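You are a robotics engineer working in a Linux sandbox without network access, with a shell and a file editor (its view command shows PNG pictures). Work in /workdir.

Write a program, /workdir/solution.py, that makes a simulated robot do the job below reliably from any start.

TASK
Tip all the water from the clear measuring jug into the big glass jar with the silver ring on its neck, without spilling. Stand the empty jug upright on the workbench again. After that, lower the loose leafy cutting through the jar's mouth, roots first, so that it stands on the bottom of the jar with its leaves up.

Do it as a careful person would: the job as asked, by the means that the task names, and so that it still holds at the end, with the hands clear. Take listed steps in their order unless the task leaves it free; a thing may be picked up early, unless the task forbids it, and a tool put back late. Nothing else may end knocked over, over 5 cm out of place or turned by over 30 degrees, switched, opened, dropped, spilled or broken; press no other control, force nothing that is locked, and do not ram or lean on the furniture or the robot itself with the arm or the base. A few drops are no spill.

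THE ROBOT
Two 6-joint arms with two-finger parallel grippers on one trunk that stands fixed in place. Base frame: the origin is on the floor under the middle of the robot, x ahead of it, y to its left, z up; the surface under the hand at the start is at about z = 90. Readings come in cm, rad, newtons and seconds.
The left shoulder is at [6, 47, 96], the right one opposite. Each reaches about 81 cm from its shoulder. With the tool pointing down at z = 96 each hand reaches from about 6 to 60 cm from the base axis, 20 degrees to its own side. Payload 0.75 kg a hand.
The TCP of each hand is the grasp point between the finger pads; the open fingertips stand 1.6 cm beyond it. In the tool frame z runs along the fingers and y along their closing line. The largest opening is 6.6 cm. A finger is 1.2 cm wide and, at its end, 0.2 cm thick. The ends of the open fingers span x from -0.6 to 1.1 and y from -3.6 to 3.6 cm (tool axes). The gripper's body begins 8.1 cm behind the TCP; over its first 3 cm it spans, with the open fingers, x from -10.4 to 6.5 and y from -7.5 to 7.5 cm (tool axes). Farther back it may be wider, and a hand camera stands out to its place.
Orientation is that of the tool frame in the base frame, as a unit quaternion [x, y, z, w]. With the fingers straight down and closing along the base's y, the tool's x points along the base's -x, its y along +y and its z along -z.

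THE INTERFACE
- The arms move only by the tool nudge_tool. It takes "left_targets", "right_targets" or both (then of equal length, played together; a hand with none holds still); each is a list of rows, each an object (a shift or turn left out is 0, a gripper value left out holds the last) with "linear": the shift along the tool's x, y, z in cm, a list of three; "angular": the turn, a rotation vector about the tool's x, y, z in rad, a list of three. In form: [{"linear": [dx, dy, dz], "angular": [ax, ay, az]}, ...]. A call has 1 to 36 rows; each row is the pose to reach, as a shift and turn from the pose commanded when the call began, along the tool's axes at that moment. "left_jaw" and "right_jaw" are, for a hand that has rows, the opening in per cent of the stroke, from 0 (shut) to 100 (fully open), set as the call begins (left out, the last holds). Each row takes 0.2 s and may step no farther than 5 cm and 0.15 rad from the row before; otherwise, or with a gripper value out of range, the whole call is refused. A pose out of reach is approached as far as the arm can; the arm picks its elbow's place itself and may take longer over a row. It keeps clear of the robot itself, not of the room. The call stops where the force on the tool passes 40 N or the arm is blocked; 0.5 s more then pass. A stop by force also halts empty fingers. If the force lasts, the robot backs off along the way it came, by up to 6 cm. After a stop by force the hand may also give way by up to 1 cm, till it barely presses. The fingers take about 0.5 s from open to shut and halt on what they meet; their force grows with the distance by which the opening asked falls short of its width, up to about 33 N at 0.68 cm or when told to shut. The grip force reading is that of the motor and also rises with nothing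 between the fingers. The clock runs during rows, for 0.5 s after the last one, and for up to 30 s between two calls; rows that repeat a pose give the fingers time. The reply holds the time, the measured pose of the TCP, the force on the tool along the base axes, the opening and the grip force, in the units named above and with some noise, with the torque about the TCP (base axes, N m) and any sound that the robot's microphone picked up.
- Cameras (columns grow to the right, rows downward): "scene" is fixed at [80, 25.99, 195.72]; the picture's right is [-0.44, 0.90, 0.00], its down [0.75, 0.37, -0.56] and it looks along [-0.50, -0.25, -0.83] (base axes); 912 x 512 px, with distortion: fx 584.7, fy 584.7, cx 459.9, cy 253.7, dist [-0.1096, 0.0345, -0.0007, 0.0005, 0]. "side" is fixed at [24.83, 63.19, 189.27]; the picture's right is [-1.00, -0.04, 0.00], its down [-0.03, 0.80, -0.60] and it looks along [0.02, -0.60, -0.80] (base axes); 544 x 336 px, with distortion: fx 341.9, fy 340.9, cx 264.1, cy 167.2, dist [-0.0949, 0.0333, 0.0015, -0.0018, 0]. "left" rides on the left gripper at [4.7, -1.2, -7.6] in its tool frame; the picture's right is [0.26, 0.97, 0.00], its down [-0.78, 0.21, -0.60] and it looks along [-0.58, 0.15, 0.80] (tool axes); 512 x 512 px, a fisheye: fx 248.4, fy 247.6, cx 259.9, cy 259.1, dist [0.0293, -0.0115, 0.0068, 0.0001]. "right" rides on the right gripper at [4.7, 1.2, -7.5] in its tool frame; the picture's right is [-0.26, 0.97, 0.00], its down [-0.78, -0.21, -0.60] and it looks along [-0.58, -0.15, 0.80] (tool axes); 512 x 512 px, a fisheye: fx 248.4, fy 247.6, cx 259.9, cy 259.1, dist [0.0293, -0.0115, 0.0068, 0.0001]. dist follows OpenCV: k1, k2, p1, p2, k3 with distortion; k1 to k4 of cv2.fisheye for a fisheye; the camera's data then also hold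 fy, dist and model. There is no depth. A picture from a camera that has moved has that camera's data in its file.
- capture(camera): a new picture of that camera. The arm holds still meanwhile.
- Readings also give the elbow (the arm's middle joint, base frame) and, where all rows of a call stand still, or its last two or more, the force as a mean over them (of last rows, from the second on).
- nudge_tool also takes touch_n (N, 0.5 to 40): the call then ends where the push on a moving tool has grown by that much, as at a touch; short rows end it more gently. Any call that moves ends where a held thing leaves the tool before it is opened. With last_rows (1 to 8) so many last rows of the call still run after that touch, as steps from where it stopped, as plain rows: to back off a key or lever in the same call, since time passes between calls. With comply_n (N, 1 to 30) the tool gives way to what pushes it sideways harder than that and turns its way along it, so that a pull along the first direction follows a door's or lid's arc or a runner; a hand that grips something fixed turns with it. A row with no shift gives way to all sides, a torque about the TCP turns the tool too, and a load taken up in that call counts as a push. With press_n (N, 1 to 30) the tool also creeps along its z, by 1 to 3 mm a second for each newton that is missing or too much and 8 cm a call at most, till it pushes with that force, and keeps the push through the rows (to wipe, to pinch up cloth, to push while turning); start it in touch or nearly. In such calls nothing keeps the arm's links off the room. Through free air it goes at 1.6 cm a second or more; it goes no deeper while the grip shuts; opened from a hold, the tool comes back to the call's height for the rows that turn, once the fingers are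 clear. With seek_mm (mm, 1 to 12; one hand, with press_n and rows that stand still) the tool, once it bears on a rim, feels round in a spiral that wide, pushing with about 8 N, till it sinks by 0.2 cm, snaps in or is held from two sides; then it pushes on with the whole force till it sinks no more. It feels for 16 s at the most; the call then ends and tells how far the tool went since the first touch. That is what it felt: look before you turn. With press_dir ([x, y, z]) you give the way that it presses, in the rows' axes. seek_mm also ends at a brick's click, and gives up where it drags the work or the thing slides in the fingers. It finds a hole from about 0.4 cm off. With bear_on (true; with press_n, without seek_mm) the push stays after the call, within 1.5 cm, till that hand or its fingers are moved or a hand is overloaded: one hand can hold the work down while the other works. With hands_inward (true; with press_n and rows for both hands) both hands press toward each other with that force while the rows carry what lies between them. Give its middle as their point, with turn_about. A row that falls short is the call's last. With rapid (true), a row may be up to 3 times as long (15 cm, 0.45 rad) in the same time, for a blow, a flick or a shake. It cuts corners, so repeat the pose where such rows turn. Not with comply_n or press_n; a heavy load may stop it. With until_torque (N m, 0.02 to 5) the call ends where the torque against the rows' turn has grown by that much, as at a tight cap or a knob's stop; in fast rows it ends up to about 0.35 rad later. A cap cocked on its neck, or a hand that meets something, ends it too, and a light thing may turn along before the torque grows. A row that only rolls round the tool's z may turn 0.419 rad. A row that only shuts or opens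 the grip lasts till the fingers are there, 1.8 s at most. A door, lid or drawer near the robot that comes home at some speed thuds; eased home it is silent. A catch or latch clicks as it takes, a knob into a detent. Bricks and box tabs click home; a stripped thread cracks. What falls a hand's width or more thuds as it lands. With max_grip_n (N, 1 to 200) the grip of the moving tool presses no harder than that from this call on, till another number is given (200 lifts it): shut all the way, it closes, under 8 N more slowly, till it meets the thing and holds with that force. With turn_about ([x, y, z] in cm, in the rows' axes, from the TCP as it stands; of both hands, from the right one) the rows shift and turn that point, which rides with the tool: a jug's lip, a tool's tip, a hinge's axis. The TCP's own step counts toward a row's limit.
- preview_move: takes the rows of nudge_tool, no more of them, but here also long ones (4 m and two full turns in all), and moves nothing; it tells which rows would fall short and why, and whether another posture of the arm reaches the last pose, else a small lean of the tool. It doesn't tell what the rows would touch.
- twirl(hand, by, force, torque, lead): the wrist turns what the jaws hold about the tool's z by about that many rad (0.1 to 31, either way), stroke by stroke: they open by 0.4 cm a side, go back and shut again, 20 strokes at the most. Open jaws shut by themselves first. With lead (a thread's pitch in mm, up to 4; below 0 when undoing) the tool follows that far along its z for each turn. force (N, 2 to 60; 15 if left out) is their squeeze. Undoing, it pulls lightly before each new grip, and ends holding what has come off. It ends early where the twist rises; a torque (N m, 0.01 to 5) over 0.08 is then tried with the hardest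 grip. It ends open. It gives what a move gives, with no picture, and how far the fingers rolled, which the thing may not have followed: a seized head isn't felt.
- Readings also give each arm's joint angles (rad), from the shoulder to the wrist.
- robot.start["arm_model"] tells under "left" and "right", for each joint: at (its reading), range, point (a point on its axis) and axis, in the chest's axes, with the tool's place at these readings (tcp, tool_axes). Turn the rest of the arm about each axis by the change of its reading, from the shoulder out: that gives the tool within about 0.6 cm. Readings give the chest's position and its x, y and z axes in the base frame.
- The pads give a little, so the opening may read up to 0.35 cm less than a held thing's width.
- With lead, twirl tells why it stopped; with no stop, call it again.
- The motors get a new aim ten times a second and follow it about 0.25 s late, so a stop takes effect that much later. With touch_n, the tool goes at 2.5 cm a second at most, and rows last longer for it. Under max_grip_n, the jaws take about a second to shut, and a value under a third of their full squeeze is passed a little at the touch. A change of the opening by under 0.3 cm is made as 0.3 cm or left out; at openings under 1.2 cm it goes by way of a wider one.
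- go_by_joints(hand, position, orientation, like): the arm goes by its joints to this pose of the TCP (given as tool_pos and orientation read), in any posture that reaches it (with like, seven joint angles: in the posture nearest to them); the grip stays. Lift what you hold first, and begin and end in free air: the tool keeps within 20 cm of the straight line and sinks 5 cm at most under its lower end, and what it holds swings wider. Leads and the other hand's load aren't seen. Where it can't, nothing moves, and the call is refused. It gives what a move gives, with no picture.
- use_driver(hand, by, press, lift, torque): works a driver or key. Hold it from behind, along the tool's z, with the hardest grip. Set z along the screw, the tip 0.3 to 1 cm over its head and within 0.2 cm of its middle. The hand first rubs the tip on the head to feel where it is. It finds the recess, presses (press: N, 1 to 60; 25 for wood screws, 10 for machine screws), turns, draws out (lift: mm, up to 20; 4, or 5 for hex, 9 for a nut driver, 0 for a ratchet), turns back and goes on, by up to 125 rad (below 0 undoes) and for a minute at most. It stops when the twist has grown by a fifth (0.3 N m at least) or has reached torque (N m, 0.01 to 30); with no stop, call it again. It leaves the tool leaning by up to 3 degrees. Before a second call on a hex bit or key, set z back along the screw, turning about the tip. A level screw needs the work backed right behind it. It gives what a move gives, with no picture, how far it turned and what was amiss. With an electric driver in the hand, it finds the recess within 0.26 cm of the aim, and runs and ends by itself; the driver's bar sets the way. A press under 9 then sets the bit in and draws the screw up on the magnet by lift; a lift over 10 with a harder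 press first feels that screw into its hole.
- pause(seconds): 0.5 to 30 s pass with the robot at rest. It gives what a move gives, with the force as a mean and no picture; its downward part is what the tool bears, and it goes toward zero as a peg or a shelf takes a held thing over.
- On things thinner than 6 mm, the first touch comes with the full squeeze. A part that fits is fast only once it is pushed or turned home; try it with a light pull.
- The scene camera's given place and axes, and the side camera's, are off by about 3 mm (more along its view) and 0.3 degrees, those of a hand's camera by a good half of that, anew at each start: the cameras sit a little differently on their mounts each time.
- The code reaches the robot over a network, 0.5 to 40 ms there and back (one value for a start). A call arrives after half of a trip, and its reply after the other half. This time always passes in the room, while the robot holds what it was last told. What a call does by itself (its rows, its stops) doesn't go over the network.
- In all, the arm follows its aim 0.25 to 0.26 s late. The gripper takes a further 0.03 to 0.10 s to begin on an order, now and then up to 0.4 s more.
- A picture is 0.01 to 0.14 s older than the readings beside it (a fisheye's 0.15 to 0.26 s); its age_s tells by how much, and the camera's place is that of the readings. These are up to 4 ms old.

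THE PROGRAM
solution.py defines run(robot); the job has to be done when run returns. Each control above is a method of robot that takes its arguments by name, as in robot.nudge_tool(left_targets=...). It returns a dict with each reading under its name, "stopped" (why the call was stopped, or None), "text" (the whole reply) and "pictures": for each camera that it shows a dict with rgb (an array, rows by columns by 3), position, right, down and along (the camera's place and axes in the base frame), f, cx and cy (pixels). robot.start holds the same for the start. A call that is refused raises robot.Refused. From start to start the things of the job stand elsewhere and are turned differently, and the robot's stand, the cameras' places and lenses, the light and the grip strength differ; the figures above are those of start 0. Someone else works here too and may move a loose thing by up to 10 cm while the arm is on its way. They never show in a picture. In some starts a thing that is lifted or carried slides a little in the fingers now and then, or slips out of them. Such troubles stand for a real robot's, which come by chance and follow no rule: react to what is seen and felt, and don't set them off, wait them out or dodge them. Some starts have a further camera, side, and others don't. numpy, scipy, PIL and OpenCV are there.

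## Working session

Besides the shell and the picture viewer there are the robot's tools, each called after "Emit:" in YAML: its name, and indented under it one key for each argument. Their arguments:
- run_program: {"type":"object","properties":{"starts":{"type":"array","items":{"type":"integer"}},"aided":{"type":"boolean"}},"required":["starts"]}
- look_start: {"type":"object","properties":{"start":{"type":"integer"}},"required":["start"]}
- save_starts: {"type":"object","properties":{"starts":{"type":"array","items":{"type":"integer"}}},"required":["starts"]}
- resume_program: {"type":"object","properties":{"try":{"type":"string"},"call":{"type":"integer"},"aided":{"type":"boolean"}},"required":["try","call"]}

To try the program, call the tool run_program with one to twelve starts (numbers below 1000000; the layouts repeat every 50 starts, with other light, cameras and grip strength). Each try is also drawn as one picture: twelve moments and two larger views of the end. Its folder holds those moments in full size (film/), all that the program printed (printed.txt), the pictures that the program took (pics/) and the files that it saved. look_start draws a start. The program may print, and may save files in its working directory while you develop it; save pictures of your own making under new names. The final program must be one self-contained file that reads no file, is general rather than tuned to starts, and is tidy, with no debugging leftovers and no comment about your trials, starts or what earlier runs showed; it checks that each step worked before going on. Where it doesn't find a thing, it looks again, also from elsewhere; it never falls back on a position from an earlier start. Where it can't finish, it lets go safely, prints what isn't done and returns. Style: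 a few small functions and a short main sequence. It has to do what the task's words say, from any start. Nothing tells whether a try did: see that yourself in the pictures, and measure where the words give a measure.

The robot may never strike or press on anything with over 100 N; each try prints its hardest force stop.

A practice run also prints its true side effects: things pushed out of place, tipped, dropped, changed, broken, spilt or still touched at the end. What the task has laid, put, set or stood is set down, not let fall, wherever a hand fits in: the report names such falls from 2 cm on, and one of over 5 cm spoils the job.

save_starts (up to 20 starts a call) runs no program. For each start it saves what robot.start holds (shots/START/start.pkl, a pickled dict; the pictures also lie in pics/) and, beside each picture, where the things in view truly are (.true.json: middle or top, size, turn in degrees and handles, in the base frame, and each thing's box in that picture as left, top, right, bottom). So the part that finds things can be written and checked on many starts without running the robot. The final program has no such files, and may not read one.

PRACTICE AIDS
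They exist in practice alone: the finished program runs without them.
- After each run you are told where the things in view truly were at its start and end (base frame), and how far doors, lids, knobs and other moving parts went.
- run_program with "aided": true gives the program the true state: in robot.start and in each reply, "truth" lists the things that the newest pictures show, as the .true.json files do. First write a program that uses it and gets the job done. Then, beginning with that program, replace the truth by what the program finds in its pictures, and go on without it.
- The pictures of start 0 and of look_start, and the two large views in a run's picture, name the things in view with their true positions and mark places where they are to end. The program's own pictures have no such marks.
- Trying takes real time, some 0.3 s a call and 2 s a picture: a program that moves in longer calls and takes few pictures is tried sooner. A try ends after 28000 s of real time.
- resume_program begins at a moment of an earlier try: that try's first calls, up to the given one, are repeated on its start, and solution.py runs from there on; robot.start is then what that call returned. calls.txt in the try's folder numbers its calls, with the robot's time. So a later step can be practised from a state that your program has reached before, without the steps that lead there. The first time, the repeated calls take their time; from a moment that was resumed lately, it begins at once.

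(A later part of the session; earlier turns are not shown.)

```bash
cd /workdir; cat src/c_vision.py src/d_kinematics.py
```

```text
# ---------------------------------------------------------------- seeing

class Frame:
    """A pose that a fit may correct: parent, pivot, a correction within `doubt`, then offset."""

    def __init__(self, pivot, doubt, parent=None, offset=np.eye(4)):
        self.pivot, self.doubt, self.parent, self.offset = pivot, np.array(doubt), parent, offset
        self.error = np.zeros(6)

    def chain(self):
        return [self] + (self.parent.chain() if self.parent else [])

    def pose(self, errors=None):
        error = errors[self] if errors else self.error
        own = self.pivot @ from_vector(error * self.doubt) @ self.offset
        return self.parent.pose(errors) @ own if self.parent else own


def camera_pose(picture):
    axes = Rotation.from_matrix(np.array([picture[k] for k in ("right", "down", "along")], float).T)
    return from_vector(np.r_[picture["position"], axes.as_rotvec()])


def unhidden(eye, points, balls):
    """Which points no ball hides from the eye."""
    balls = balls[norm(balls[:, :3] - eye, axis=1) > balls[:, 3] + 0.5]
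    distance = norm(points - eye, axis=1)[:, None]
    along = (points - eye) / distance @ (balls[:, :3] - eye).T
    hit = np.sum((balls[:, :3] - eye) ** 2, 1) - along ** 2 < (0.9 * balls[:, 3]) ** 2
    return ~np.any(hit & (along > 0) & (along < distance), 1)


class View:
    """A picture and its camera's frame; `balls` are the robot's parts, which hide what lies behind them."""

    def __init__(self, picture, frame, balls):
        self.frame, self.size = frame, np.array(picture["rgb"].shape[1::-1])
        self.focal = np.array([picture["f"], picture.get("fy", picture["f"])])
        self.centre = np.array([picture["cx"], picture["cy"]])
        self.dist = np.r_[picture.get("dist", []), np.zeros(5)]
        self.fisheye = picture.get("model") == "fisheye"
        self.balls = place_balls(inv(frame.pose()), balls)
        rgb = cv2.GaussianBlur(picture["rgb"].astype(np.float32), (0, 0), 0.8 if self.fisheye else 0.65)
        grey = rgb.mean(2)
        green = (rgb[..., 1] - (rgb[..., 0] + rgb[..., 2]) / 2) / (cv2.blur(grey, (7, 7)) + 25)
        self.maps = {"grey": np.log(grey + 15), "green": green}

    def pixels(self, points):
        """The pixels of points given in the camera's frame."""
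        k, x, y, z = self.dist, points[..., 0], points[..., 1], points[..., 2]
        if self.fisheye:
            off = np.hypot(x, y) + 1e-9
            angle = np.arctan2(off, z)
            scale = angle * np.polyval([k[3], k[2], k[1], k[0], 1], angle ** 2) / off
            u, v = x * scale, y * scale
        else:
            x, y = x / z, y / z
            r2 = x * x + y * y
            scale = np.polyval([k[4], k[1], k[0], 1], r2)
            u = x * scale + 2 * k[2] * x * y + k[3] * (r2 + 2 * x * x)
            v = y * scale + 2 * k[3] * x * y + k[2] * (r2 + 2 * y * y)
        return np.stack([u, v], -1) * self.focal + self.centre

    def sees(self, points):
        """Which points, given in the camera's frame, lie in the picture and are not hidden."""
        pixel, distance = self.pixels(points), norm(points, axis=-1)
        inside = np.all((pixel > 4) & (pixel < self.size - 5), -1) & (points[:, 2] > 0.45 * distance)
        return inside & unhidden(np.zeros(3), points, self.balls)

    def trace(self, lines, local):
        """Pixels, normals and half widths of lines at poses given in the camera's frame."""
        points = place(local, lines.points)
        pixel = self.pixels(points)
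        step = self.pixels(place(local, lines.ahead)) - pixel
        normal = step[..., ::-1] * [1, -1] / (norm(step, axis=-1, keepdims=True) + 1e-9)
        inward = np.sum((self.pixels(place(local, lines.inside)) - pixel) * normal, -1, keepdims=True)
        return pixel, np.where(inward < 0, -normal, normal), lines.radius * self.focal[0] / norm(points, axis=-1)

    def ridge(self, lines, pixel, normal, width):
        """How a band of that half width stands out from both its sides; 1 is a plain line."""
        def at(offset):
            where = (pixel + normal * offset[..., None]).astype(np.float32)
            return cv2.remap(self.maps[lines.channel], where, None, cv2.INTER_LINEAR, borderValue=9)
        middle = np.minimum((at(0.6 * width) + at(-0.6 * width) + at(0 * width)) / 3, 9)
        flank = 1.15 * width + 1.7
        inner, outer = at(flank), at(-flank)
        edge = np.where(outer < 5.3, (middle + inner) / 2 - outer, np.minimum(outer, 5.7) - (middle + inner) / 2)
        return np.where(lines.radius > 0, middle - np.maximum(inner, outer), edge) / lines.contrast

    def support(self, lines, poses):
        """For each pose, the share of the lines that the picture bears out."""
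        parts = np.array_split(inv(self.frame.pose()) @ poses, len(poses) // 3000 + 1)
        return np.concatenate([np.clip(self.ridge(lines, *self.trace(lines, p)), -0.4, 1).mean(1) for p in parts])


def likeness(thing, view, poses):
    return 0.7 * view.support(thing.lines, poses) + 0.3 * view.support(thing.patches, poses)


def candidates(thing, view, count=6):
    """The likeliest poses in one picture of a thing that stands on the bench."""
    xs, ys = np.arange(16, 70, 0.3), np.arange(-60, 60, 0.3)
    score = view.support(thing.core, standing(*grid(xs, ys))).reshape(len(xs), len(ys))
    peaks = np.argwhere(score == ndimage.maximum_filter(score, 9))
    near = np.arange(-0.9, 1, 0.225)
    for i, j in peaks[np.argsort(-score[tuple(peaks.T)])[:count]]:
        poses = standing(*grid(xs[i] + near, ys[j] + near, thing.yaws))
        yield poses[likeness(thing, view, poses).argmax()]


class Sight:
    """One thing in one view, with the marks where the picture has its lines."""

    def __init__(self, view, thing, frame):
        self.view, self.frame = view, frame
        self.lines = thing.outline(inv(self.local())[:3, 3])
        self.marks, self.support, self.shown = None, 0.0, 0.0

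    def local(self, errors=None):
        return inv(self.view.frame.pose(errors)) @ self.frame.pose(errors)

    def slopes(self, frames, normal):
        """The lines' pixels, and how far they move along `normal` with each error of the frames."""
        steps = 1e-3 * np.eye(6 * len(frames) + 1)[:, 1:]
        errors = {frame: frame.error + steps[:, 6 * i:6 * i + 6] for i, frame in enumerate(frames)}
        pixel = self.view.pixels(place(self.local(errors), self.lines.points))
        return pixel[0], np.sum((pixel[1:] - pixel[0]) * normal, -1).T / 1e-3

    def match(self, frames, spread):
        """Look across the lines for the best match that errors of covariance `spread` allow."""
        pixel, normal, width = self.view.trace(self.lines, self.local())
        shown = self.view.sees(place(self.local(), self.lines.points))
        self.marks, self.support, self.shown = None, 0.0, shown.mean()
        if shown.sum() < 10:
            return
        sway, size, _ = np.linalg.svd(self.slopes(frames, normal)[1] @ np.linalg.cholesky(spread) * shown[:, None], False)
        sway = sway[:, :6] * size[:6]
        reach = int(min(3 * norm(sway, axis=1).max(), 70)) + 4
        across = np.arange(-2 * reach, 2 * reach + 1) / 2
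        profile = self.view.ridge(self.lines, pixel + across[:, None, None] * normal, normal, width)
        best = best_sway(np.clip(profile[:, shown], 0, 1), sway[shown])
        near = np.where(abs(across[:, None] - sway @ best) <= 1.5 + width / 4, profile, -1)
        weight = np.clip(near.max(0), 0, 1) * shown
        self.support = weight.sum() / shown.sum()
        if self.support > 0.3:
            self.marks = pixel + across[near.argmax(0), None] * normal, normal, weight / (1 + width / 4)

    def equations(self, frames):
        """Weighted rows and right-hand sides that pull the lines onto their marks."""
        marks, normal, weight = self.marks
        pixel, slopes = self.slopes(frames, normal)
        miss = np.sum((marks - pixel) * normal, -1)
        weight = weight / np.sqrt(1 + np.minimum(miss * weight, 4 * np.median(abs(miss)) + 3) ** 2)
        return slopes * weight[:, None], miss * weight


def best_sway(profile, sway):
    """The mix of sways that lays the lines on the highest ridges of their profiles, coarse to fine."""
    rng, middle, each = np.random.default_rng(0), len(profile) // 2, np.arange(len(sway))
    mean, root = np.zeros(sway.shape[1]), 1.2 * np.eye(sway.shape[1])
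    for _ in range(7):
        slack = max(0.25 * np.mean(norm(sway @ root, axis=1)), 0.5)
        wide = ndimage.gaussian_filter1d(ndimage.maximum_filter1d(profile, int(2 * slack) | 1, 0), slack, 0)
        tried = mean + rng.standard_normal((2500, len(mean))) @ root.T
        index = np.clip(np.rint(2 * tried @ sway.T).astype(int) + middle, 0, 2 * middle)
        score = wide[index, each].mean(1) - 0.003 * np.sum(tried ** 2, 1)
        top = tried[np.argsort(-score)[:50]]
        mean, root = top[:12].mean(0), np.linalg.cholesky(np.cov(top.T) + 1e-9 * np.eye(len(mean)))
    return top[0]


def fit(sights):
    """Correct the frames of cameras and things together, till the things' lines lie on the pictures."""
    frames = list(dict.fromkeys(f for s in sights for f in s.view.frame.chain() + s.frame.chain()))

    def system(chosen):
        parts = [sight.equations(frames) for sight in chosen if sight.marks]
        rows = np.vstack([np.eye(6 * len(frames))] + [rows for rows, _ in parts])
        sides = np.concatenate([-frame.error for frame in frames] + [sides for _, sides in parts])
        return rows.T @ rows, rows.T @ sides

    for scale, sight in product((1, 0.4, 0.12), sights):
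        sight.match(frames, scale ** 2 * inv(system([s for s in sights if s is not sight])[0]))
        for _ in range(3):
            for frame, step in zip(frames, np.linalg.solve(*system(sights)).reshape(-1, 6)):
                frame.error = frame.error + step


# ---------------------------------------------------------------- the arm's model

SHOULDER = {"left": np.array([6.0, 47.0, 96.0]), "right": np.array([6.0, -47.0, 96.0])}
JOINT_SIGN = {"left": np.array([-1, 1, 1, -1, 1, -1]), "right": np.ones(6)}
LOWEST = np.array([-3.05, -1.81, 0.035, -3.05, -1.83, -3.05])
HIGHEST = np.array([3.05, 1.22, 3.1, 3.05, 2.2, 3.05])
UPPER_ARM, FOREARM, HAND = np.array([5.96, 0.0, 30.0]), 30.0, 19.97
LEVEL = turn("y", np.pi / 2)
STROKE = 6.6


def links(side, joints):
    """The poses of elbow, wrist and tool."""
    q = np.moveaxis(joints, -1, 0)
    elbow = shift(*SHOULDER[side]) @ turn("z", q[0]) @ turn("y", q[1]) @ shift(*UPPER_ARM) @ turn("y", q[2] - np.pi / 2)
    wrist = elbow @ shift(FOREARM) @ turn("x", q[3]) @ turn("y", q[4])
    return elbow, wrist, wrist @ turn("x", q[5]) @ shift(HAND) @ LEVEL


def solve(side, path, bend):
    """Joints along tool paths (..., n, 4, 4) with the wrist bent one way (+1 or -1), and the reach to spare."""
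    wrist = path[..., :3, 3] - HAND * path[..., :3, 2] - SHOULDER[side]
    upper, offset = norm(UPPER_ARM), np.arctan2(UPPER_ARM[0], UPPER_ARM[2])
    out, distance = norm(wrist[..., :2], axis=-1), norm(wrist, axis=-1)
    fold = np.arccos(np.clip((distance ** 2 - upper ** 2 - FOREARM ** 2) / (2 * upper * FOREARM), -1, 1))
    swing = np.arctan2(wrist[..., 1], wrist[..., 0])
    tip = np.arctan2(out, wrist[..., 2]) - np.arctan2(FOREARM * np.sin(fold), upper + FOREARM * np.cos(fold)) - offset
    rest = turn("y", np.pi / 2 - tip - fold - offset) @ turn("z", -swing) @ path @ inv(LEVEL)
    twist = np.unwrap(np.arctan2(bend * rest[..., 1, 0], -bend * rest[..., 2, 0]))
    roll = np.unwrap(np.arctan2(bend * rest[..., 0, 1], bend * rest[..., 0, 2]))
    flex = bend * np.arccos(np.clip(rest[..., 0, 0], -1, 1))
    return np.stack([swing, tip, fold + offset, twist, flex, roll], -1), upper + FOREARM - distance


def ease_of(joints, spare):
    """How well the arm can follow paths: 1 with ease, 0 just about, less not at all."""
    stops = np.minimum(joints - LOWEST, HIGHEST - joints).min(-1)
    return np.min([(stops - 0.08) / 0.25, (spare - 0.8) / 3, (abs(joints[..., 4]) - 0.15) / 0.3], 0).min(-1)


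def gripper_balls(opening):
    y = opening / 2
    fingers = [(x, s * (y + out), z, r) for s in (-1, 1) for x, out, z, r in
               [(0, 0.2, 1.0, 0.6), (0, 0.6, -0.3, 1.0), (0, 1.1, -2, 1.6), (1.3, 1.4, -4.3, 1.6), (-1.3, 1.4, -4.3, 1.6),
                (1.5, 2.6, -5.8, 1.6), (-1.5, 2.6, -5.8, 1.6)]]
    rail = [(0, y, -8.3, 2.5) for y in (-6, -3, 0, 3, 6)]
    cameras = [(5, 0, -7.8, 2.0), (-5, 0, -12, 2.0), (-8.5, 0, -11.5, 3.2)]
    return np.array(fingers + rail + cameras + [(-1, 0, -12, 3.0), (0, 0, -16, 3.5), (0, 0, -20, 3.6)])


def place_balls(pose, balls):
    centres = place(pose, balls[:, :3])
    return np.concatenate([centres, np.broadcast_to(balls[:, 3:], centres.shape[:-1] + (1,))], -1)


def arm_balls(side, joints, tool_balls):
    """The balls of forearm and tool."""
    elbow, _, tool = links(side, joints)
    forearm = np.array([(x, 0, 0, 3.6) for x in range(0, 30, 5)])
    return np.concatenate([place_balls(elbow, forearm), place_balls(tool, tool_balls)], -2)


def shoulder_balls(side, joints):
    """The balls of the arm's foot and upper arm."""
    turret = shift(*SHOULDER[side]) @ turn("z", joints[..., 0])
    foot = place_balls(turret, np.array([(0, 0, -2, 7.5), (0, 0, -9, 10.0)]))
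    upper = place_balls(turret @ turn("y", joints[..., 1]), np.array([(0, 0, z, 3.8) for z in range(8, 31, 5)]))
    return np.concatenate([foot, upper], -2)


def gap(balls, others):
    """The least distance between balls (..., n, 4) and others (..., m, 4)."""
    squares = (np.sum(balls[..., :, None, :3] ** 2, -1) + np.sum(others[..., None, :, :3] ** 2, -1)
               - 2 * balls[..., :3] @ np.swapaxes(others[..., :3], -1, -2))
    return np.min(np.sqrt(np.maximum(squares, 0)) - balls[..., :, None, 3] - others[..., None, :, 3], axis=(-1, -2))
```

```bash
cd /workdir; cat src/e_arm.py src/f_scene.py src/g_pourplan.py
```

```text
# ---------------------------------------------------------------- moving

FAST, CAREFUL, SLOW = (3.5, 0.12), (1.6, 0.06), (0.6, 0.03)


def timed(path, pace):
    """Rows along a path that start and end gently; `pace` is the most cm and rad in a row."""
    steps = to_vector(inv(path[:-1]) @ path[1:])
    cost = np.maximum(norm(steps[:, :3], axis=1) / pace[0], norm(steps[:, 3:], axis=1) / pace[1])
    spent = np.r_[0, np.cumsum(cost + 1e-6)]
    count = int(spent[-1]) + 3
    speed = np.minimum(np.minimum(np.arange(count) + 1, count - np.arange(count)), 3)
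    index = np.interp(spent[-1] * np.cumsum(speed) / speed.sum(), spent, np.arange(len(path)))
    first = np.minimum(index.astype(int), len(steps) - 1)
    return path[first] @ from_vector(steps[first] * (index - first)[:, None])


class Arm:
    """One arm. `bias` leads from the tool's reading to its true pose, `hold` from there to what it holds."""

    def __init__(self, robot, side):
        self.robot, self.side = robot, side
        self.note(robot.start)
        self.command, self.bias = self.reading, np.eye(4)
        self.mount = inv(self.reading) @ camera_pose(robot.start["pictures"][side])
        self.home, self.held, self.hold = self.joints, None, None

    def note(self, reply):
        rotation = Rotation.from_quat(reply[self.side + "_orientation"]).as_rotvec()
        self.reading = from_vector(np.r_[reply[self.side + "_tool_pos"], rotation])
        self.joints = np.delete(reply[self.side + "_joint angles"], 2) * JOINT_SIGN[self.side]
        self.opening = reply[self.side + "_grip_width"]

    @property
    def pose(self):
        return self.reading @ self.bias

    def balls(self):
        tool = place_balls(self.bias, gripper_balls(self.opening))
        return np.vstack([arm_balls(self.side, self.joints, tool), shoulder_balls(self.side, self.joints)])

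    def send(self, poses, **options):
        """One call through commanded poses; gives why it stopped early, or None."""
        rows = [{"linear": v[:3].tolist(), "angular": v[3:].tolist()} for v in to_vector(inv(self.command) @ poses)]
        reply = self.robot.nudge_tool(**{self.side + "_targets": rows}, **options)
        self.note(reply)
        self.command = self.reading if reply["stopped"] else poses[-1]
        return reply["stopped"]

    def follow(self, path, pace=CAREFUL, **options):
        """Take the true tool through poses, keeping the lead that the command has on the reading."""
        path = np.reshape(path, (-1, 4, 4)) @ inv(self.bias)
        path[:, :3, 3] += self.command[:3, 3] - self.reading[:3, 3]
        path[:, :3, :3] = self.command[:3, :3] @ self.reading[:3, :3].T @ path[:, :3, :3]
        rows = timed(np.concatenate([[self.command], path]), pace)
        for part in np.array_split(rows, (len(rows) - 1) // min(36, int(2.8 / pace[1])) + 1):
            stopped = self.send(part, **options)
            if stopped:
                return stopped
        return None

    def settle(self, target, within=0.15):
        for _ in range(4):
            miss = to_vector(inv(self.pose) @ target)
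            if norm(miss[:3]) < within and norm(miss[3:]) < 4 * within * DEG:
                break
            self.follow(target, SLOW)

    def swing(self, goal):
        """Go by the joints, straight to these angles; short steps keep the way close to the planned one."""
        for joints in np.linspace(self.joints, goal, int(np.max(abs(goal - self.joints)) / 0.9) + 2)[1:]:
            pose = links(self.side, joints)[2]
            reply = self.robot.go_by_joints(
                hand=self.side, position=pose[:3, 3].tolist(),
                orientation=Rotation.from_matrix(pose[:3, :3]).as_quat().tolist(),
                like=np.insert(joints * JOINT_SIGN[self.side], 2, 0).tolist())
            self.note(reply)
            self.command = self.reading if reply["stopped"] else pose
            if reply["stopped"]:
                raise Trouble(f"the {self.side} arm met something on its way")

    def jaws(self, opening, force=200):
        self.send(np.array([self.command] * 5), max_grip_n=force, **{self.side + "_jaw": 100 * opening / STROKE})


# ---------------------------------------------------------------- what is where

FIXED_DOUBT = [0.25] * 3 + [0.2 * DEG] * 3
HAND_DOUBT = [0.6] * 3 + [1.7 * DEG, 1.7 * DEG, 3.5 * DEG]
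MOUNT_DOUBT = [0.05] * 3 + [0.1 * DEG] * 3
STANDING_DOUBT = [0.8, 0.8, 0.1, 0.2 * DEG, 0.2 * DEG, 5 * DEG]
HOLD_DOUBT = [0.3, 0.15, 0.3] + [3 * DEG] * 3


class Scene:
    """The two arms and where the things are believed to be."""

    def __init__(self, robot):
        self.robot = robot
        self.arms = {side: Arm(robot, side) for side in SHOULDER}
        self.fixed = [name for name in robot.start["pictures"] if name not in SHOULDER]
        self.eye, self.places = np.array(robot.start["pictures"]["scene"]["position"]), {}

    def where(self, thing):
        holder = self.holder(thing)
        return holder.pose @ holder.hold if holder else self.places[thing]

    def holder(self, thing):
        return next((arm for arm in self.arms.values() if arm.held is thing), None)

    def travel(self, arm, goal):
        for joints in route(Room(self, arm.side), arm.joints, goal, arm.opening):
            arm.swing(joints)

    def capture(self, cameras):
        return {name: self.robot.capture(camera=name)["pictures"][name] for name in cameras}

    def views(self, pictures):
        """Views of the pictures, and the frames of the hands that carry cameras or things."""
        balls = np.vstack([arm.balls() for arm in self.arms.values()])
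        hands, views = {side: Frame(arm.reading, HAND_DOUBT) for side, arm in self.arms.items()}, {}
        for name, picture in pictures.items():
            if name in hands:
                frame = Frame(self.arms[name].mount, MOUNT_DOUBT, hands[name])
            else:
                frame = Frame(camera_pose(picture), FIXED_DOUBT)
            views[name] = View(picture, frame, balls)
        return views, hands

    def measure(self, pictures, things):
        """Fit the things to the pictures and keep the result; gives their sights by thing and camera."""
        views, hands = self.views(pictures)
        frames = {}
        for thing in things:
            arm = self.holder(thing)
            frames[thing] = (Frame(np.eye(4), HOLD_DOUBT, hands[arm.side], arm.hold) if arm
                             else Frame(self.places[thing], STANDING_DOUBT))
        sights = {(thing, name): Sight(view, thing, frames[thing]) for thing in things for name, view in views.items()}
        fit(list(sights.values()))
        for side, arm in self.arms.items():
            arm.bias = inv(arm.reading) @ hands[side].pose()
        for thing, frame in frames.items():
            arm = self.holder(thing)
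            if arm:
                arm.hold = inv(arm.pose) @ frame.pose()
            else:
                self.places[thing] = frame.pose()
        return sights


# ---------------------------------------------------------------- planning

APPROACH, LIFT = 7.0, 6.0
Plan = namedtuple("Plan", "score side grasp way joints")
NO_PLAN = Plan(-np.inf, None, None, None, None)


class Room:
    """What one arm has to keep clear of. Behind the things the bench may be cluttered."""

    def __init__(self, scene, side, but=None):
        self.side = side
        self.balls = np.vstack([arm.balls() for arm in scene.arms.values() if arm.side != side]
                               + [place_balls(scene.where(thing), thing.balls) for thing in scene.places if thing is not but])
        self.back = max([pose[0, 3] for pose in scene.places.values()], default=35)

    def around(self, balls):
        x, z, radius = balls[..., 0], balls[..., 2], balls[..., 3]
        floor = BENCH + np.clip(x + radius - self.back - 4, 0.5, 4)
        walls = np.min([z - radius - floor, self.back + 20 - x - radius, 155 - z - radius], 0).min(-1)
        return np.minimum(gap(balls, self.balls), walls)

    def clearance(self, joints, opening):
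        balls = arm_balls(self.side, joints, gripper_balls(opening))
        return np.minimum(self.around(balls), gap(balls[..., 6:, :], shoulder_balls(self.side, joints)))


def route(room, start, goal, opening):
    """Joints to pass on a short, clear way; close to its ends, less room will do."""
    rng, share = np.random.default_rng(0), np.linspace(0, 1, 14)[:, None]
    ends = np.array([start, goal])
    tips, least = links(room.side, ends)[2][:, :3, 3], room.clearance(ends, opening) - 0.3
    for wanted, spread in (5, 0), (5, 0.2), (5, 0.4), (5, 0.7), (3.5, 0.4), (3.5, 0.7), (2, 0.4), (2, 0.7):
        vias = start + np.array([[1 / 3], [2 / 3]]) * (goal - start)
        if spread:
            vias = ends + rng.uniform(0, 0.5, (150, 2, 1)) * (ends[::-1] - ends) + rng.normal(0, spread, (150, 2, 6))
        stops = np.insert(np.clip(vias, LOWEST + 0.1, HIGHEST - 0.1).reshape(-1, 2, 6), [0, 2], ends, 1)
        joints = stops[:, :-1, None] + share * np.diff(stops, axis=1)[:, :, None]
        from_ends = norm(links(room.side, joints)[2][..., None, :3, 3] - tips, axis=-1)
        needed = np.minimum((least + 0.2 * from_ends).min(-1), wanted)
        clear = np.all(room.clearance(joints, opening) >= needed, (1, 2))
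        if clear.any():
            stops = min(stops[clear], key=lambda s: norm(np.diff(s, axis=0), axis=1).sum())
            return stops[1:] if spread else stops[-1:]
    raise Trouble(f"no clear way for the {room.side} arm")


def best_plan(scene, side, thing, grasps, ways, free):
    """The best pair of a grasp and a way for the thing, both given as (cost, poses).

    The thing itself has to be clear of the room in the slice `free` of its way. Scores over 0 will do.
    """
    room, best, arm = Room(scene, side, but=thing), NO_PLAN, scene.arms[side]
    cost = np.add.outer([cost for cost, _ in ways], [cost for cost, _ in grasps])
    tools = np.array([way for _, way in ways])[:, None] @ np.array([grasp for _, grasp in grasps])[:, None]
    if not arm.held:
        tools = np.concatenate([tools[:, :, :1] @ shift(z=-APPROACH), tools], 2)
    for bend in [np.sign(arm.joints[4])] if arm.held else (1, -1):
        joints, spare = solve(side, tools, bend)
        bound = rating(ease_of(joints, spare), cost)
        for w, g in zip(*np.unravel_index(np.argsort(-bound, None)[:400], bound.shape)):
            if bound[w, g] <= best.score:
                break
            load = place_balls(ways[w][1], thing.balls)
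            clear = min(room.clearance(joints[w, g], 3.0).min(), room.around(load[free]).min(),
                        gap(load, shoulder_balls(side, joints[w, g, -len(load):])).min())
            score = min(bound[w, g], rating((clear - 0.5) / 2, cost[w, g]))
            if score > best.score:
                best = Plan(score, side, grasps[g][1], ways[w][1], joints[w, g])
    return best


def rating(ease, cost):
    return np.where(ease > 0, np.minimum(ease, 1) * np.exp(-cost), ease)


READY_TILT, EMPTY_TILT = 40 * DEG, 102 * DEG
CARRY_POSES = 14


def aimed(point, azimuth, dip):
    """The tool at a point, pointing along `azimuth` and down by `dip`, with its camera below the fingers."""
    return shift(*point) @ turn("z", azimuth) @ turn("y", np.pi / 2 + dip)


def handle_grasps():
    """The fingers come from one side, slanted downward, and pinch the flat of the handle's upright bar."""
    return [(abs(dip - 28) / 100, aimed((9.5, -0.6 * way, min(9.7, 10.9 - dip / 24)), way * np.pi / 2, dip * DEG))
            for dip, way in product(range(5, 56, 10), (1, -1))]


def pouring(jar, bearing, tilt):
    """The jug tipped by `tilt` with its lip over the jar's mouth and its body toward `bearing`."""
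    back = np.interp(tilt / DEG, [10, 40, 48], [9.0, 2.0, 0.9])
    above = np.interp(tilt / DEG, [10, 40, 55, 70], [3.0, 3.4, 2.3, 1.8])
    return (standing(*jar[:2, 3], bearing) @ shift(back, 0, JAR_HEIGHT + above)
            @ turn("y", -tilt) @ shift(*-LIP))


def carrying(jug, jar, bearing, twist):
    """The jug's way from the bench round the jar to where tipping begins, as it turns by `twist`."""
    end = pouring(jar, bearing, 10 * DEG)
    polar = [complex(*(pose[:2, 3] - jar[:2, 3])) for pose in (jug, end)]
    share = np.linspace(0, 1, CARRY_POSES - 1)
    spot = polar[0] * (polar[1] / polar[0]) ** share
    height = np.interp(share, [0, 1], [BENCH + LIFT, end[2, 3]])
    across = (shift(jar[0, 3] + spot.real, jar[1, 3] + spot.imag, height)
              @ turn("z", heading(jug) + share * twist) @ turn("y", -10 * DEG * share))
    return np.concatenate([[jug], across])


def pour_ways(jug, jar):
    tilts = np.r_[20, 30, np.linspace(READY_TILT / DEG, EMPTY_TILT / DEG, 7)] * DEG
    return [(abs(twist) / 15, np.concatenate([carrying(jug, jar, heading(jug) + twist, twist),
                                              pouring(jar, heading(jug) + twist, tilts)]))
            for twist in np.arange(-280, 281, 8) * DEG]


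PLANT_POSES = 11


def stem_grasps():
    """The fingers pinch the upright stem below its leaf or, for more reach, the bare stem that bends over."""
    upright = [(abs(dip - 22) / 100 + abs(off) / 400, aimed((-0.1, -0.55, 21.0), (201 + off) * DEG, dip * DEG))
               for off, dip in product(range(-90, 91, 15), (2, 12, 22, 32))]
    return upright + [(1.0, aimed((-9.0, -2.65, 20.4), 9 * DEG, dip * DEG)) for dip in (-10, 5, 20)]


def over_jar(jar, yaw, height):
    """The cutting upright on the jar's axis, with its roots so high above the bench."""
    return standing(*jar[:2, 3], yaw) @ shift(z=height)


def plant_ways(cutting, jar):
    share = np.linspace(0, 1, PLANT_POSES - 1)
    spots = cutting[:2, 3] + share[:, None] * (jar[:2, 3] - cutting[:2, 3])
    heights = np.interp(-norm(spots - jar[:2, 3], axis=1), [-16, -10], [LIFT, JAR_HEIGHT + 2.2])
    return [(abs(twist) / 15, np.concatenate([
        [cutting], standing(*spots.T, heading(cutting) + share * twist) @ shift(z=heights),
        over_jar(jar, heading(cutting) + twist, np.linspace(JAR_HEIGHT, JAR_FLOOR, 5))]))
        for twist in np.arange(-200, 201, 10) * DEG]


def lookout(scene, side, points, busy):
    """Joints from which this hand's camera has a good view of the points, while `busy` balls are in use."""
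    room, arm, target = Room(scene, side), scene.arms[side], points.mean(0)
    room.balls = np.vstack([room.balls, busy.reshape(-1, 4)])
    azimuth, dip, distance, roll, off = grid(np.arange(0, 360, 15) * DEG, np.array([25, 38, 52]) * DEG,
                                             [24, 31, 40], [0, np.pi], np.array([0, 25, 45]) * DEG)
    eyes = aimed(target, azimuth, dip) @ shift(z=-distance)
    tools = eyes @ turn("z", roll) @ turn("y", off) @ shift(*-arm.mount[:3, 3])
    crossing = norm(np.cross(eyes[:, :3, 2], scene.eye - target), axis=1) / norm(scene.eye - target)
    cost = distance / 40 + off / 3 + abs(dip - 45 * DEG) + (1 - crossing)
    best = 0, None
    for bend in 1, -1:
        joints, spare = solve(side, tools[:, None], bend)
        bound = rating(ease_of(joints, spare), cost)
        for i in np.argsort(-bound):
            if bound[i] <= best[0]:
                break
            balls = arm_balls(side, joints[i, 0], gripper_balls(STROKE))
            seen = unhidden(eyes[i, :3, 3], points, np.vstack([balls, busy[0]])).mean() * unhidden(scene.eye, points, balls).mean()
            score = min(bound[i], rating((room.clearance(joints[i, 0], STROKE) - 2.5) / 2, cost[i])) * seen ** 3
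            if score > best[0]:
                best = score, joints[i, 0]
    return best[1]
```

```bash
cd /workdir; cat dev/e5.py dev/dbg.py dev/snap.py dev/fake.py dev/lib.py
```

```text
def run(robot):
    robot=Spy(robot); sc=Scene(robot); L=sc.arms['left']; R=sc.arms['right']; ALL=('scene','side','left','right')
    for th in NAMES: sc.places[th]=tpose(robot.T,th)
    def look(tag,cams=('scene',),th=JUG):
        pics=sc.capture(cams); robot.snap(tag,sc,pics); arm=sc.holder(th)
        if arm and th is JUG:
            p=tpose(robot.T,JUG,sc.where(JUG)); q=sc.where(JUG)
            print(robot.n,tag,'tool in jug vs plan',vec(inv(plan.grasp)@inv(p)@L.pose),'w',L.opening,'lip',place(p,LIP[None])[0]-sc.places[JAR][:3,3],'liperr',place(p,LIP[None])[0]-place(q,LIP[None])[0],robot.tell(JUG))
        elif arm:
            S=sc.measure(pics,[JAR,CUTTING]); q=sc.where(CUTTING); p=tpose(robot.T,CUTTING,q)
            print(robot.n,tag,sup(S),'\n     w',arm.opening,'root vs jar',q[:3,3]-sc.places[JAR][:3,3],'true',p[:3,3]-tpose(robot.T,JAR)[:3,3],'grasp',vec(inv(plan.grasp)@inv(arm.hold)),'bias',vec(arm.bias),robot.tell(CUTTING))
        else:
            for t in NAMES:
                if not sc.holder(t): sc.places[t]=tpose(robot.T,t)
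            if th is CUTTING and tag.startswith('cpre'): S=sc.measure(pics,[CUTTING]); print('    ',sup(S),vec(sc.arms[plan.side].bias))
            print(robot.n,tag,robot.tell(th),robot.tell(JAR))
    for a in (L,R): a.follow(shift(z=10)@a.pose,FAST)
    for _ in range(3):
        jar=sc.places[JAR]
        plan=best_plan(sc,'left',JUG,handle_grasps(),pour_ways(sc.places[JUG],jar),slice(1,CARRY_POSES)); print('plan',plan.score,'slant',np.arccos(-plan.grasp[2,2])/DEG)
        k=CARRY_POSES+3; L.jaws(3.0)
        sc.travel(R,lookout(sc,'right',np.vstack([place(jar,JAR.lines.points),place(plan.way[k],JUG.lines.points)]),np.vstack([arm_balls('left',plan.joints[k+1:],gripper_balls(1))])))
        sc.travel(L,plan.joints[0]); look('pre',ALL)
        if norm(sc.places[JUG][:3,3]-plan.way[0][:3,3])<1: break
    g=plan.grasp; jug=sc.places[JUG]
    L.follow(jug@g@shift(z=-3.5)); L.settle(jug@g@shift(z=-3.5),.25); look('pre2',('left','scene'))
    L.follow(jug@g@shift(z=.3)); print(' miss',vec(inv(jug@g)@L.pose)); look('at',('left',))
    L.jaws(0); L.held,L.hold=JUG,inv(L.pose)@sc.places[JUG]; look('shut',('scene','left')); L.hold=inv(L.pose)@tpose(robot.T,JUG)
    L.follow(plan.way[1]@inv(L.hold)); look('up',('scene','side','left'))
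    L.follow(plan.way[2:CARRY_POSES]@inv(L.hold)); look('near',ALL)
    b=heading(plan.way[CARRY_POSES]); t0=10
    for t in (40,54,78,102):
        path=pouring(sc.places[JAR],b,np.linspace(t0,t,7)[1:]*DEG)@inv(L.hold); t0=t
        L.follow(path,(.4,.012) if t>55 else CAREFUL)
        if t==54: L.settle(path[-1],.25)
        look(f'tilt{t}',ALL if t<100 else ('scene',))
    robot.pause(seconds=2)
    L.follow(plan.way[-1:0:-1]@inv(L.hold)); look('above',('scene','left'))
    L.follow(shift(z=1)@jug@inv(L.hold)); L.settle(shift(z=1)@jug@inv(L.hold),.25); look('low',('scene','left')); L.follow(shift(z=-.5)@jug@inv(L.hold),SLOW); look('down')
    L.held=None; L.jaws(3); L.follow(L.pose@shift(z=-7)); look('left',('scene','left'))
    for a in (L,R): sc.travel(a,a.home*[1,1,1,1,1,1]-[0,.1,.2,0,0,0])
    look('between',ALL,CUTTING)
    for _ in range(3):
        jar=sc.places[JAR]
        plan=max([best_plan(sc,side,CUTTING,stem_grasps(),plant_ways(sc.places[CUTTING],jar),slice(1,PLANT_POSES)) for side in ('right','left')],key=lambda q:q.score)
        A=sc.arms[plan.side]; O=L if A is R else R; print('plan',plan.side,plan.score,plan.grasp[:3,3]); A.jaws(2.8); O.jaws(6.6)
        sc.travel(A,plan.joints[0]); look('cpre',('scene','side',A.side),CUTTING)
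        if norm(sc.places[CUTTING][:3,3]-plan.way[0][:3,3])<1.5: break
    k=PLANT_POSES-1; g=plan.grasp
    sc.travel(O,lookout(sc,O.side,np.vstack([place(jar,JAR.lines.points),place(plan.way[k],CUTTING.lines.points[CUTTING.lines.points[:,2]<14])]),arm_balls(A.side,plan.joints[k+1:],gripper_balls(1))))
    c=sc.places[CUTTING]; A.follow(c@g@shift(z=-3.5)); look('cpre2',(A.side,'scene'),CUTTING)
    c=sc.places[CUTTING]; A.settle(c@g@shift(z=-3.5),.25); A.follow(c@g@shift(z=.3)); print(' miss',vec(inv(c@g)@A.pose)); look('cat',(A.side,),CUTTING)
    A.jaws(0); A.held,A.hold=CUTTING,inv(A.pose)@c; look('cshut',('scene',A.side),CUTTING)
    A.follow(plan.way[1]@inv(A.hold)); look('cup',ALL,CUTTING)
    A.follow(plan.way[2:k+1]@inv(A.hold)); yaw=heading(plan.way[k]); look('cover',ALL,CUTTING)
    for h in (18.6,18.6,15.5,11):
        tgt=over_jar(sc.places[JAR],yaw,h)@inv(A.hold); A.follow(tgt,SLOW); print(' miss',(A.pose@A.hold)[:3,3]-(tgt@A.hold)[:3,3]); A.settle(tgt); print(' miss',(A.pose@A.hold)[:3,3]-(tgt@A.hold)[:3,3]); look(f'ch{h}',('scene',O.side),CUTTING)
    A.follow(over_jar(sc.places[JAR],yaw,.1)@inv(A.hold),SLOW); look('cdown',ALL,CUTTING)
    A.held=None; A.jaws(2.8); look('copen',('scene',),CUTTING); A.follow(A.pose@shift(z=-7)); look('cend',ALL,CUTTING)


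# ---- debugging harness
import pickle, time
np.set_printoptions(precision=2, suppress=True, linewidth=200)
NAMES = {JUG: 'measuring jug', JAR: 'big mason jar', CUTTING: 'pothos cutting'}
OFF = {JUG: (-1.5, 0, 0), JAR: (0, 0, 0), CUTTING: (4.5, 2, 0)}
MID = {JUG: 7.22, JAR: 8.7, CUTTING: 13.9}
def tpose(T, th, prior=None):
    t = T[NAMES[th]]
    if prior is None: return standing(t['centre'][0], t['centre'][1], 0 if th is JAR else t['yaw'] * DEG) @ shift(*OFF[th])
    c = -np.array(OFF[th], float) + [0, 0, MID[th]]
    def res(v):
        p = prior @ from_vector(v); r = list((place(p, c[None])[0] - t['centre']) / .03) + [(lean(p) / DEG - t['tilt']) / .4] + list(v[3:] / DEG / [.5 if th is JUG else 5, 5, 5])
        if t['tilt'] < 60 and th is not JAR: r.append(wrap(heading(p) - t['yaw'] * DEG) / DEG / .5)
        if th is JUG: r += list((place(p, np.array([[9.6, 0, 8.0]]))[0] - t['handles'][0]) / .05)
        return r
    return prior @ from_vector(least_squares(res, np.full(6, 1e-3)).x)
def vec(p): v = to_vector(p); return np.r_[v[:3], v[3:] / DEG]
class Spy:
    def __init__(s, robot):
        s.r = robot; s.start = robot.start; s.Refused = robot.Refused; s.T = {}; s.n = 0; s.t = 0; s.last = robot.start; s.see(robot.start); s.shots = {}; s.snaps = []; s.log = []
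        for c, p in robot.start['pictures'].items(): p['id'] = (c, 0); s.shots[c] = 0
    def see(s, r):
        for t in r.get('truth', []): s.T[t['name']] = t
        s.t = r.get('t', s.t)
        if 't' in r: s.last = r
    def tell(s, th):
        t = s.T.get(NAMES[th]); return t and (t['centre'], t['yaw'], t['tilt'], t['foot_top_z'][0])
    def snap(s, tag, sc, pictures):
        s.snaps.append(dict(tag=tag, n=s.n, pics={c: p['id'] for c, p in pictures.items()}, T={k: v for k, v in s.T.items() if k in NAMES.values()},
            places={t.name: p for t, p in sc.places.items()},
            arms={k: dict({f: getattr(a, f) for f in ('reading', 'joints', 'opening', 'bias', 'hold', 'mount', 'command')}, held=a.held and a.held.name) for k, a in sc.arms.items()}))
        pickle.dump(s.snaps, open('snaps.pkl', 'wb')); pickle.dump(s.log, open('log.pkl', 'wb'))
    def __getattr__(s, k):
        def f(**a):
            s.n += 1; r = getattr(s.r, k)(**a); s.see(r)
            for c, p in r.get('pictures', {}).items(): s.shots[c] = s.shots.get(c, 0) + 1; p['id'] = (c, s.shots[c])
            s.log.append((k, a, {x: y for x, y in r.items() if x not in ('pictures', 'truth', 'text')}))
            extra = [l for l in r['text'].split('\n') if not l.startswith(('left_', 'right_', 't:', 'chest', 'left joints allow', 'right joints allow', 'taken', 'stops so far'))]
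            if extra: print('   call', s.n, k, extra)
            return r
        return f
def sup(sights): return ' '.join(f'{t.name}/{c}:{s.support:.2f}*{s.shown:.1f}' for (t, c), s in sights.items())
exec(open('/workdir/dev/fake.py').read())
BY={t.name:t for t in NAMES}
def snaps(run): 
    S=pickle.load(open(f'/workdir/runs/{run}/snaps.pkl','rb'))
    for s in S: s['run']=run
    return S
def pic(run,pid):
    f=sorted(_g.glob(f'/workdir/runs/{run}/pics/*_{pid[0]}.png'))[pid[1]]
    p=json.load(open(f[:-3]+'json')); p['rgb']=cv2.imread(f)[...,::-1]; return p
def restore(s):
    sc=Scene.__new__(Scene); sc.arms={}; sc.places={BY[k]:v for k,v in s['places'].items()}
    for k,d in s['arms'].items():
        a=Arm.__new__(Arm); a.__dict__.update(d); a.side=k; a.held=BY.get(d['held']); sc.arms[k]=a
    return sc,{c:pic(s['run'],i) for c,i in s['pics'].items()}
def vec(p): v=to_vector(p); return np.r_[v[:3],v[3:]/DEG]
def draw(sights,rgb,S=400,pad=12,gain=1.4):
    U=np.vstack([s.view.pixels(place(s.local(),s.lines.points)) for s in sights]); U=np.clip(U,0,sights[0].view.size)
    lo,hi=U.min(0),U.max(0); c=(lo+hi)/2; h=(hi-lo).max()/2+pad; k=S/(2*h)
    M=np.array([[k,0,-(c[0]-h)*k],[0,k,-(c[1]-h)*k]])
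    o=np.clip(cv2.warpAffine(np.ascontiguousarray(rgb[...,::-1]),M,(S,S),flags=cv2.INTER_CUBIC)*float(gain),0,255).astype(np.uint8)
    for s in sights:
        P=place(s.local(),s.lines.points); w=s.marks[2]*(1+s.view.trace(s.lines,s.local())[2]/4) if s.marks else np.zeros(len(P))
        for p,v,ww in zip((s.view.pixels(P)-(c-h))*k,s.view.sees(P),w):
            cv2.circle(o,(int(round(p[0]*16)),int(round(p[1]*16))),16,((0,255,0) if ww>.6 else (0,0,255)) if v else (255,0,0),-1,cv2.LINE_AA,4)
    return o
def label(o,t): cv2.putText(o,t,(3,14),0,.45,(0,255,255),1,cv2.LINE_AA); return o
def sup(sights): return ' '.join(f'{t.name}/{c}:{s.support:.2f}*{s.shown:.1f}' for (t, c), s in sights.items())
exec(open('/workdir/dev/lib.py').read())
class Fake:
    def __init__(s,st): s.start=start(st)
def scene_of(s):
    sc=Scene(Fake(s)); T=truth(s)
    for t in (JUG,JAR,CUTTING): sc.places[t]=tpose(T,t)
    return sc
import glob as _g
for _f in sorted(_g.glob('/workdir/src/[a-z]_*.py')): exec(compile(open(_f).read(),_f,'exec'))
import pickle, json, time, sys
def truth(s):
    T={}
    for f in _g.glob(f'/workdir/shots/{s}/pics/*.true.json'):
        for t in json.load(open(f))['things']: T[t['name']]=t
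    return T
def start(s): return pickle.load(open(f'/workdir/shots/{s}/start.pkl','rb'))
NAMES={JUG:'measuring jug',JAR:'big mason jar',CUTTING:'pothos cutting'}
OFF={JUG:(-1.5,0,0),JAR:(0,0,0),CUTTING:(4.5,2,0)}
def tpose(T,th):
    t=T[NAMES[th]]; return standing(t['centre'][0],t['centre'][1],0 if th is JAR else t['yaw']*DEG)@shift(*OFF[th])
def sheet(ims,n,name='a'):
    ims=list(ims)
    while len(ims)%n: ims.append(ims[0]*0)
    cv2.imwrite('/workdir/pics/'+name+'.png',np.vstack([np.hstack(ims[i:i+n]) for i in range(0,len(ims),n)]))
def zoom(view,rgb,P,S=400,pad=14,gain=1.3,dots=True):
    uv=view.pixels(place(inv(view.pose),P)); lo,hi=uv.min(0),uv.max(0); c=(lo+hi)/2; h=(hi-lo).max()/2+pad; k=S/(2*h)
    M=np.array([[k,0,-(c[0]-h)*k],[0,k,-(c[1]-h)*k]])
    o=np.clip(cv2.warpAffine(np.ascontiguousarray(rgb[...,::-1]),M,(S,S),flags=cv2.INTER_CUBIC)*float(gain),0,255).astype(np.uint8)
    if dots:
        for p,v in zip((uv-(c-h))*k,view.sees(place(inv(view.pose),P))): cv2.circle(o,(int(round(p[0]*16)),int(round(p[1]*16))),16,(0,0,255) if v else (255,0,0),-1,cv2.LINE_AA,4)
    return o
np.set_printoptions(precision=2,suppress=True,linewidth=170)
```

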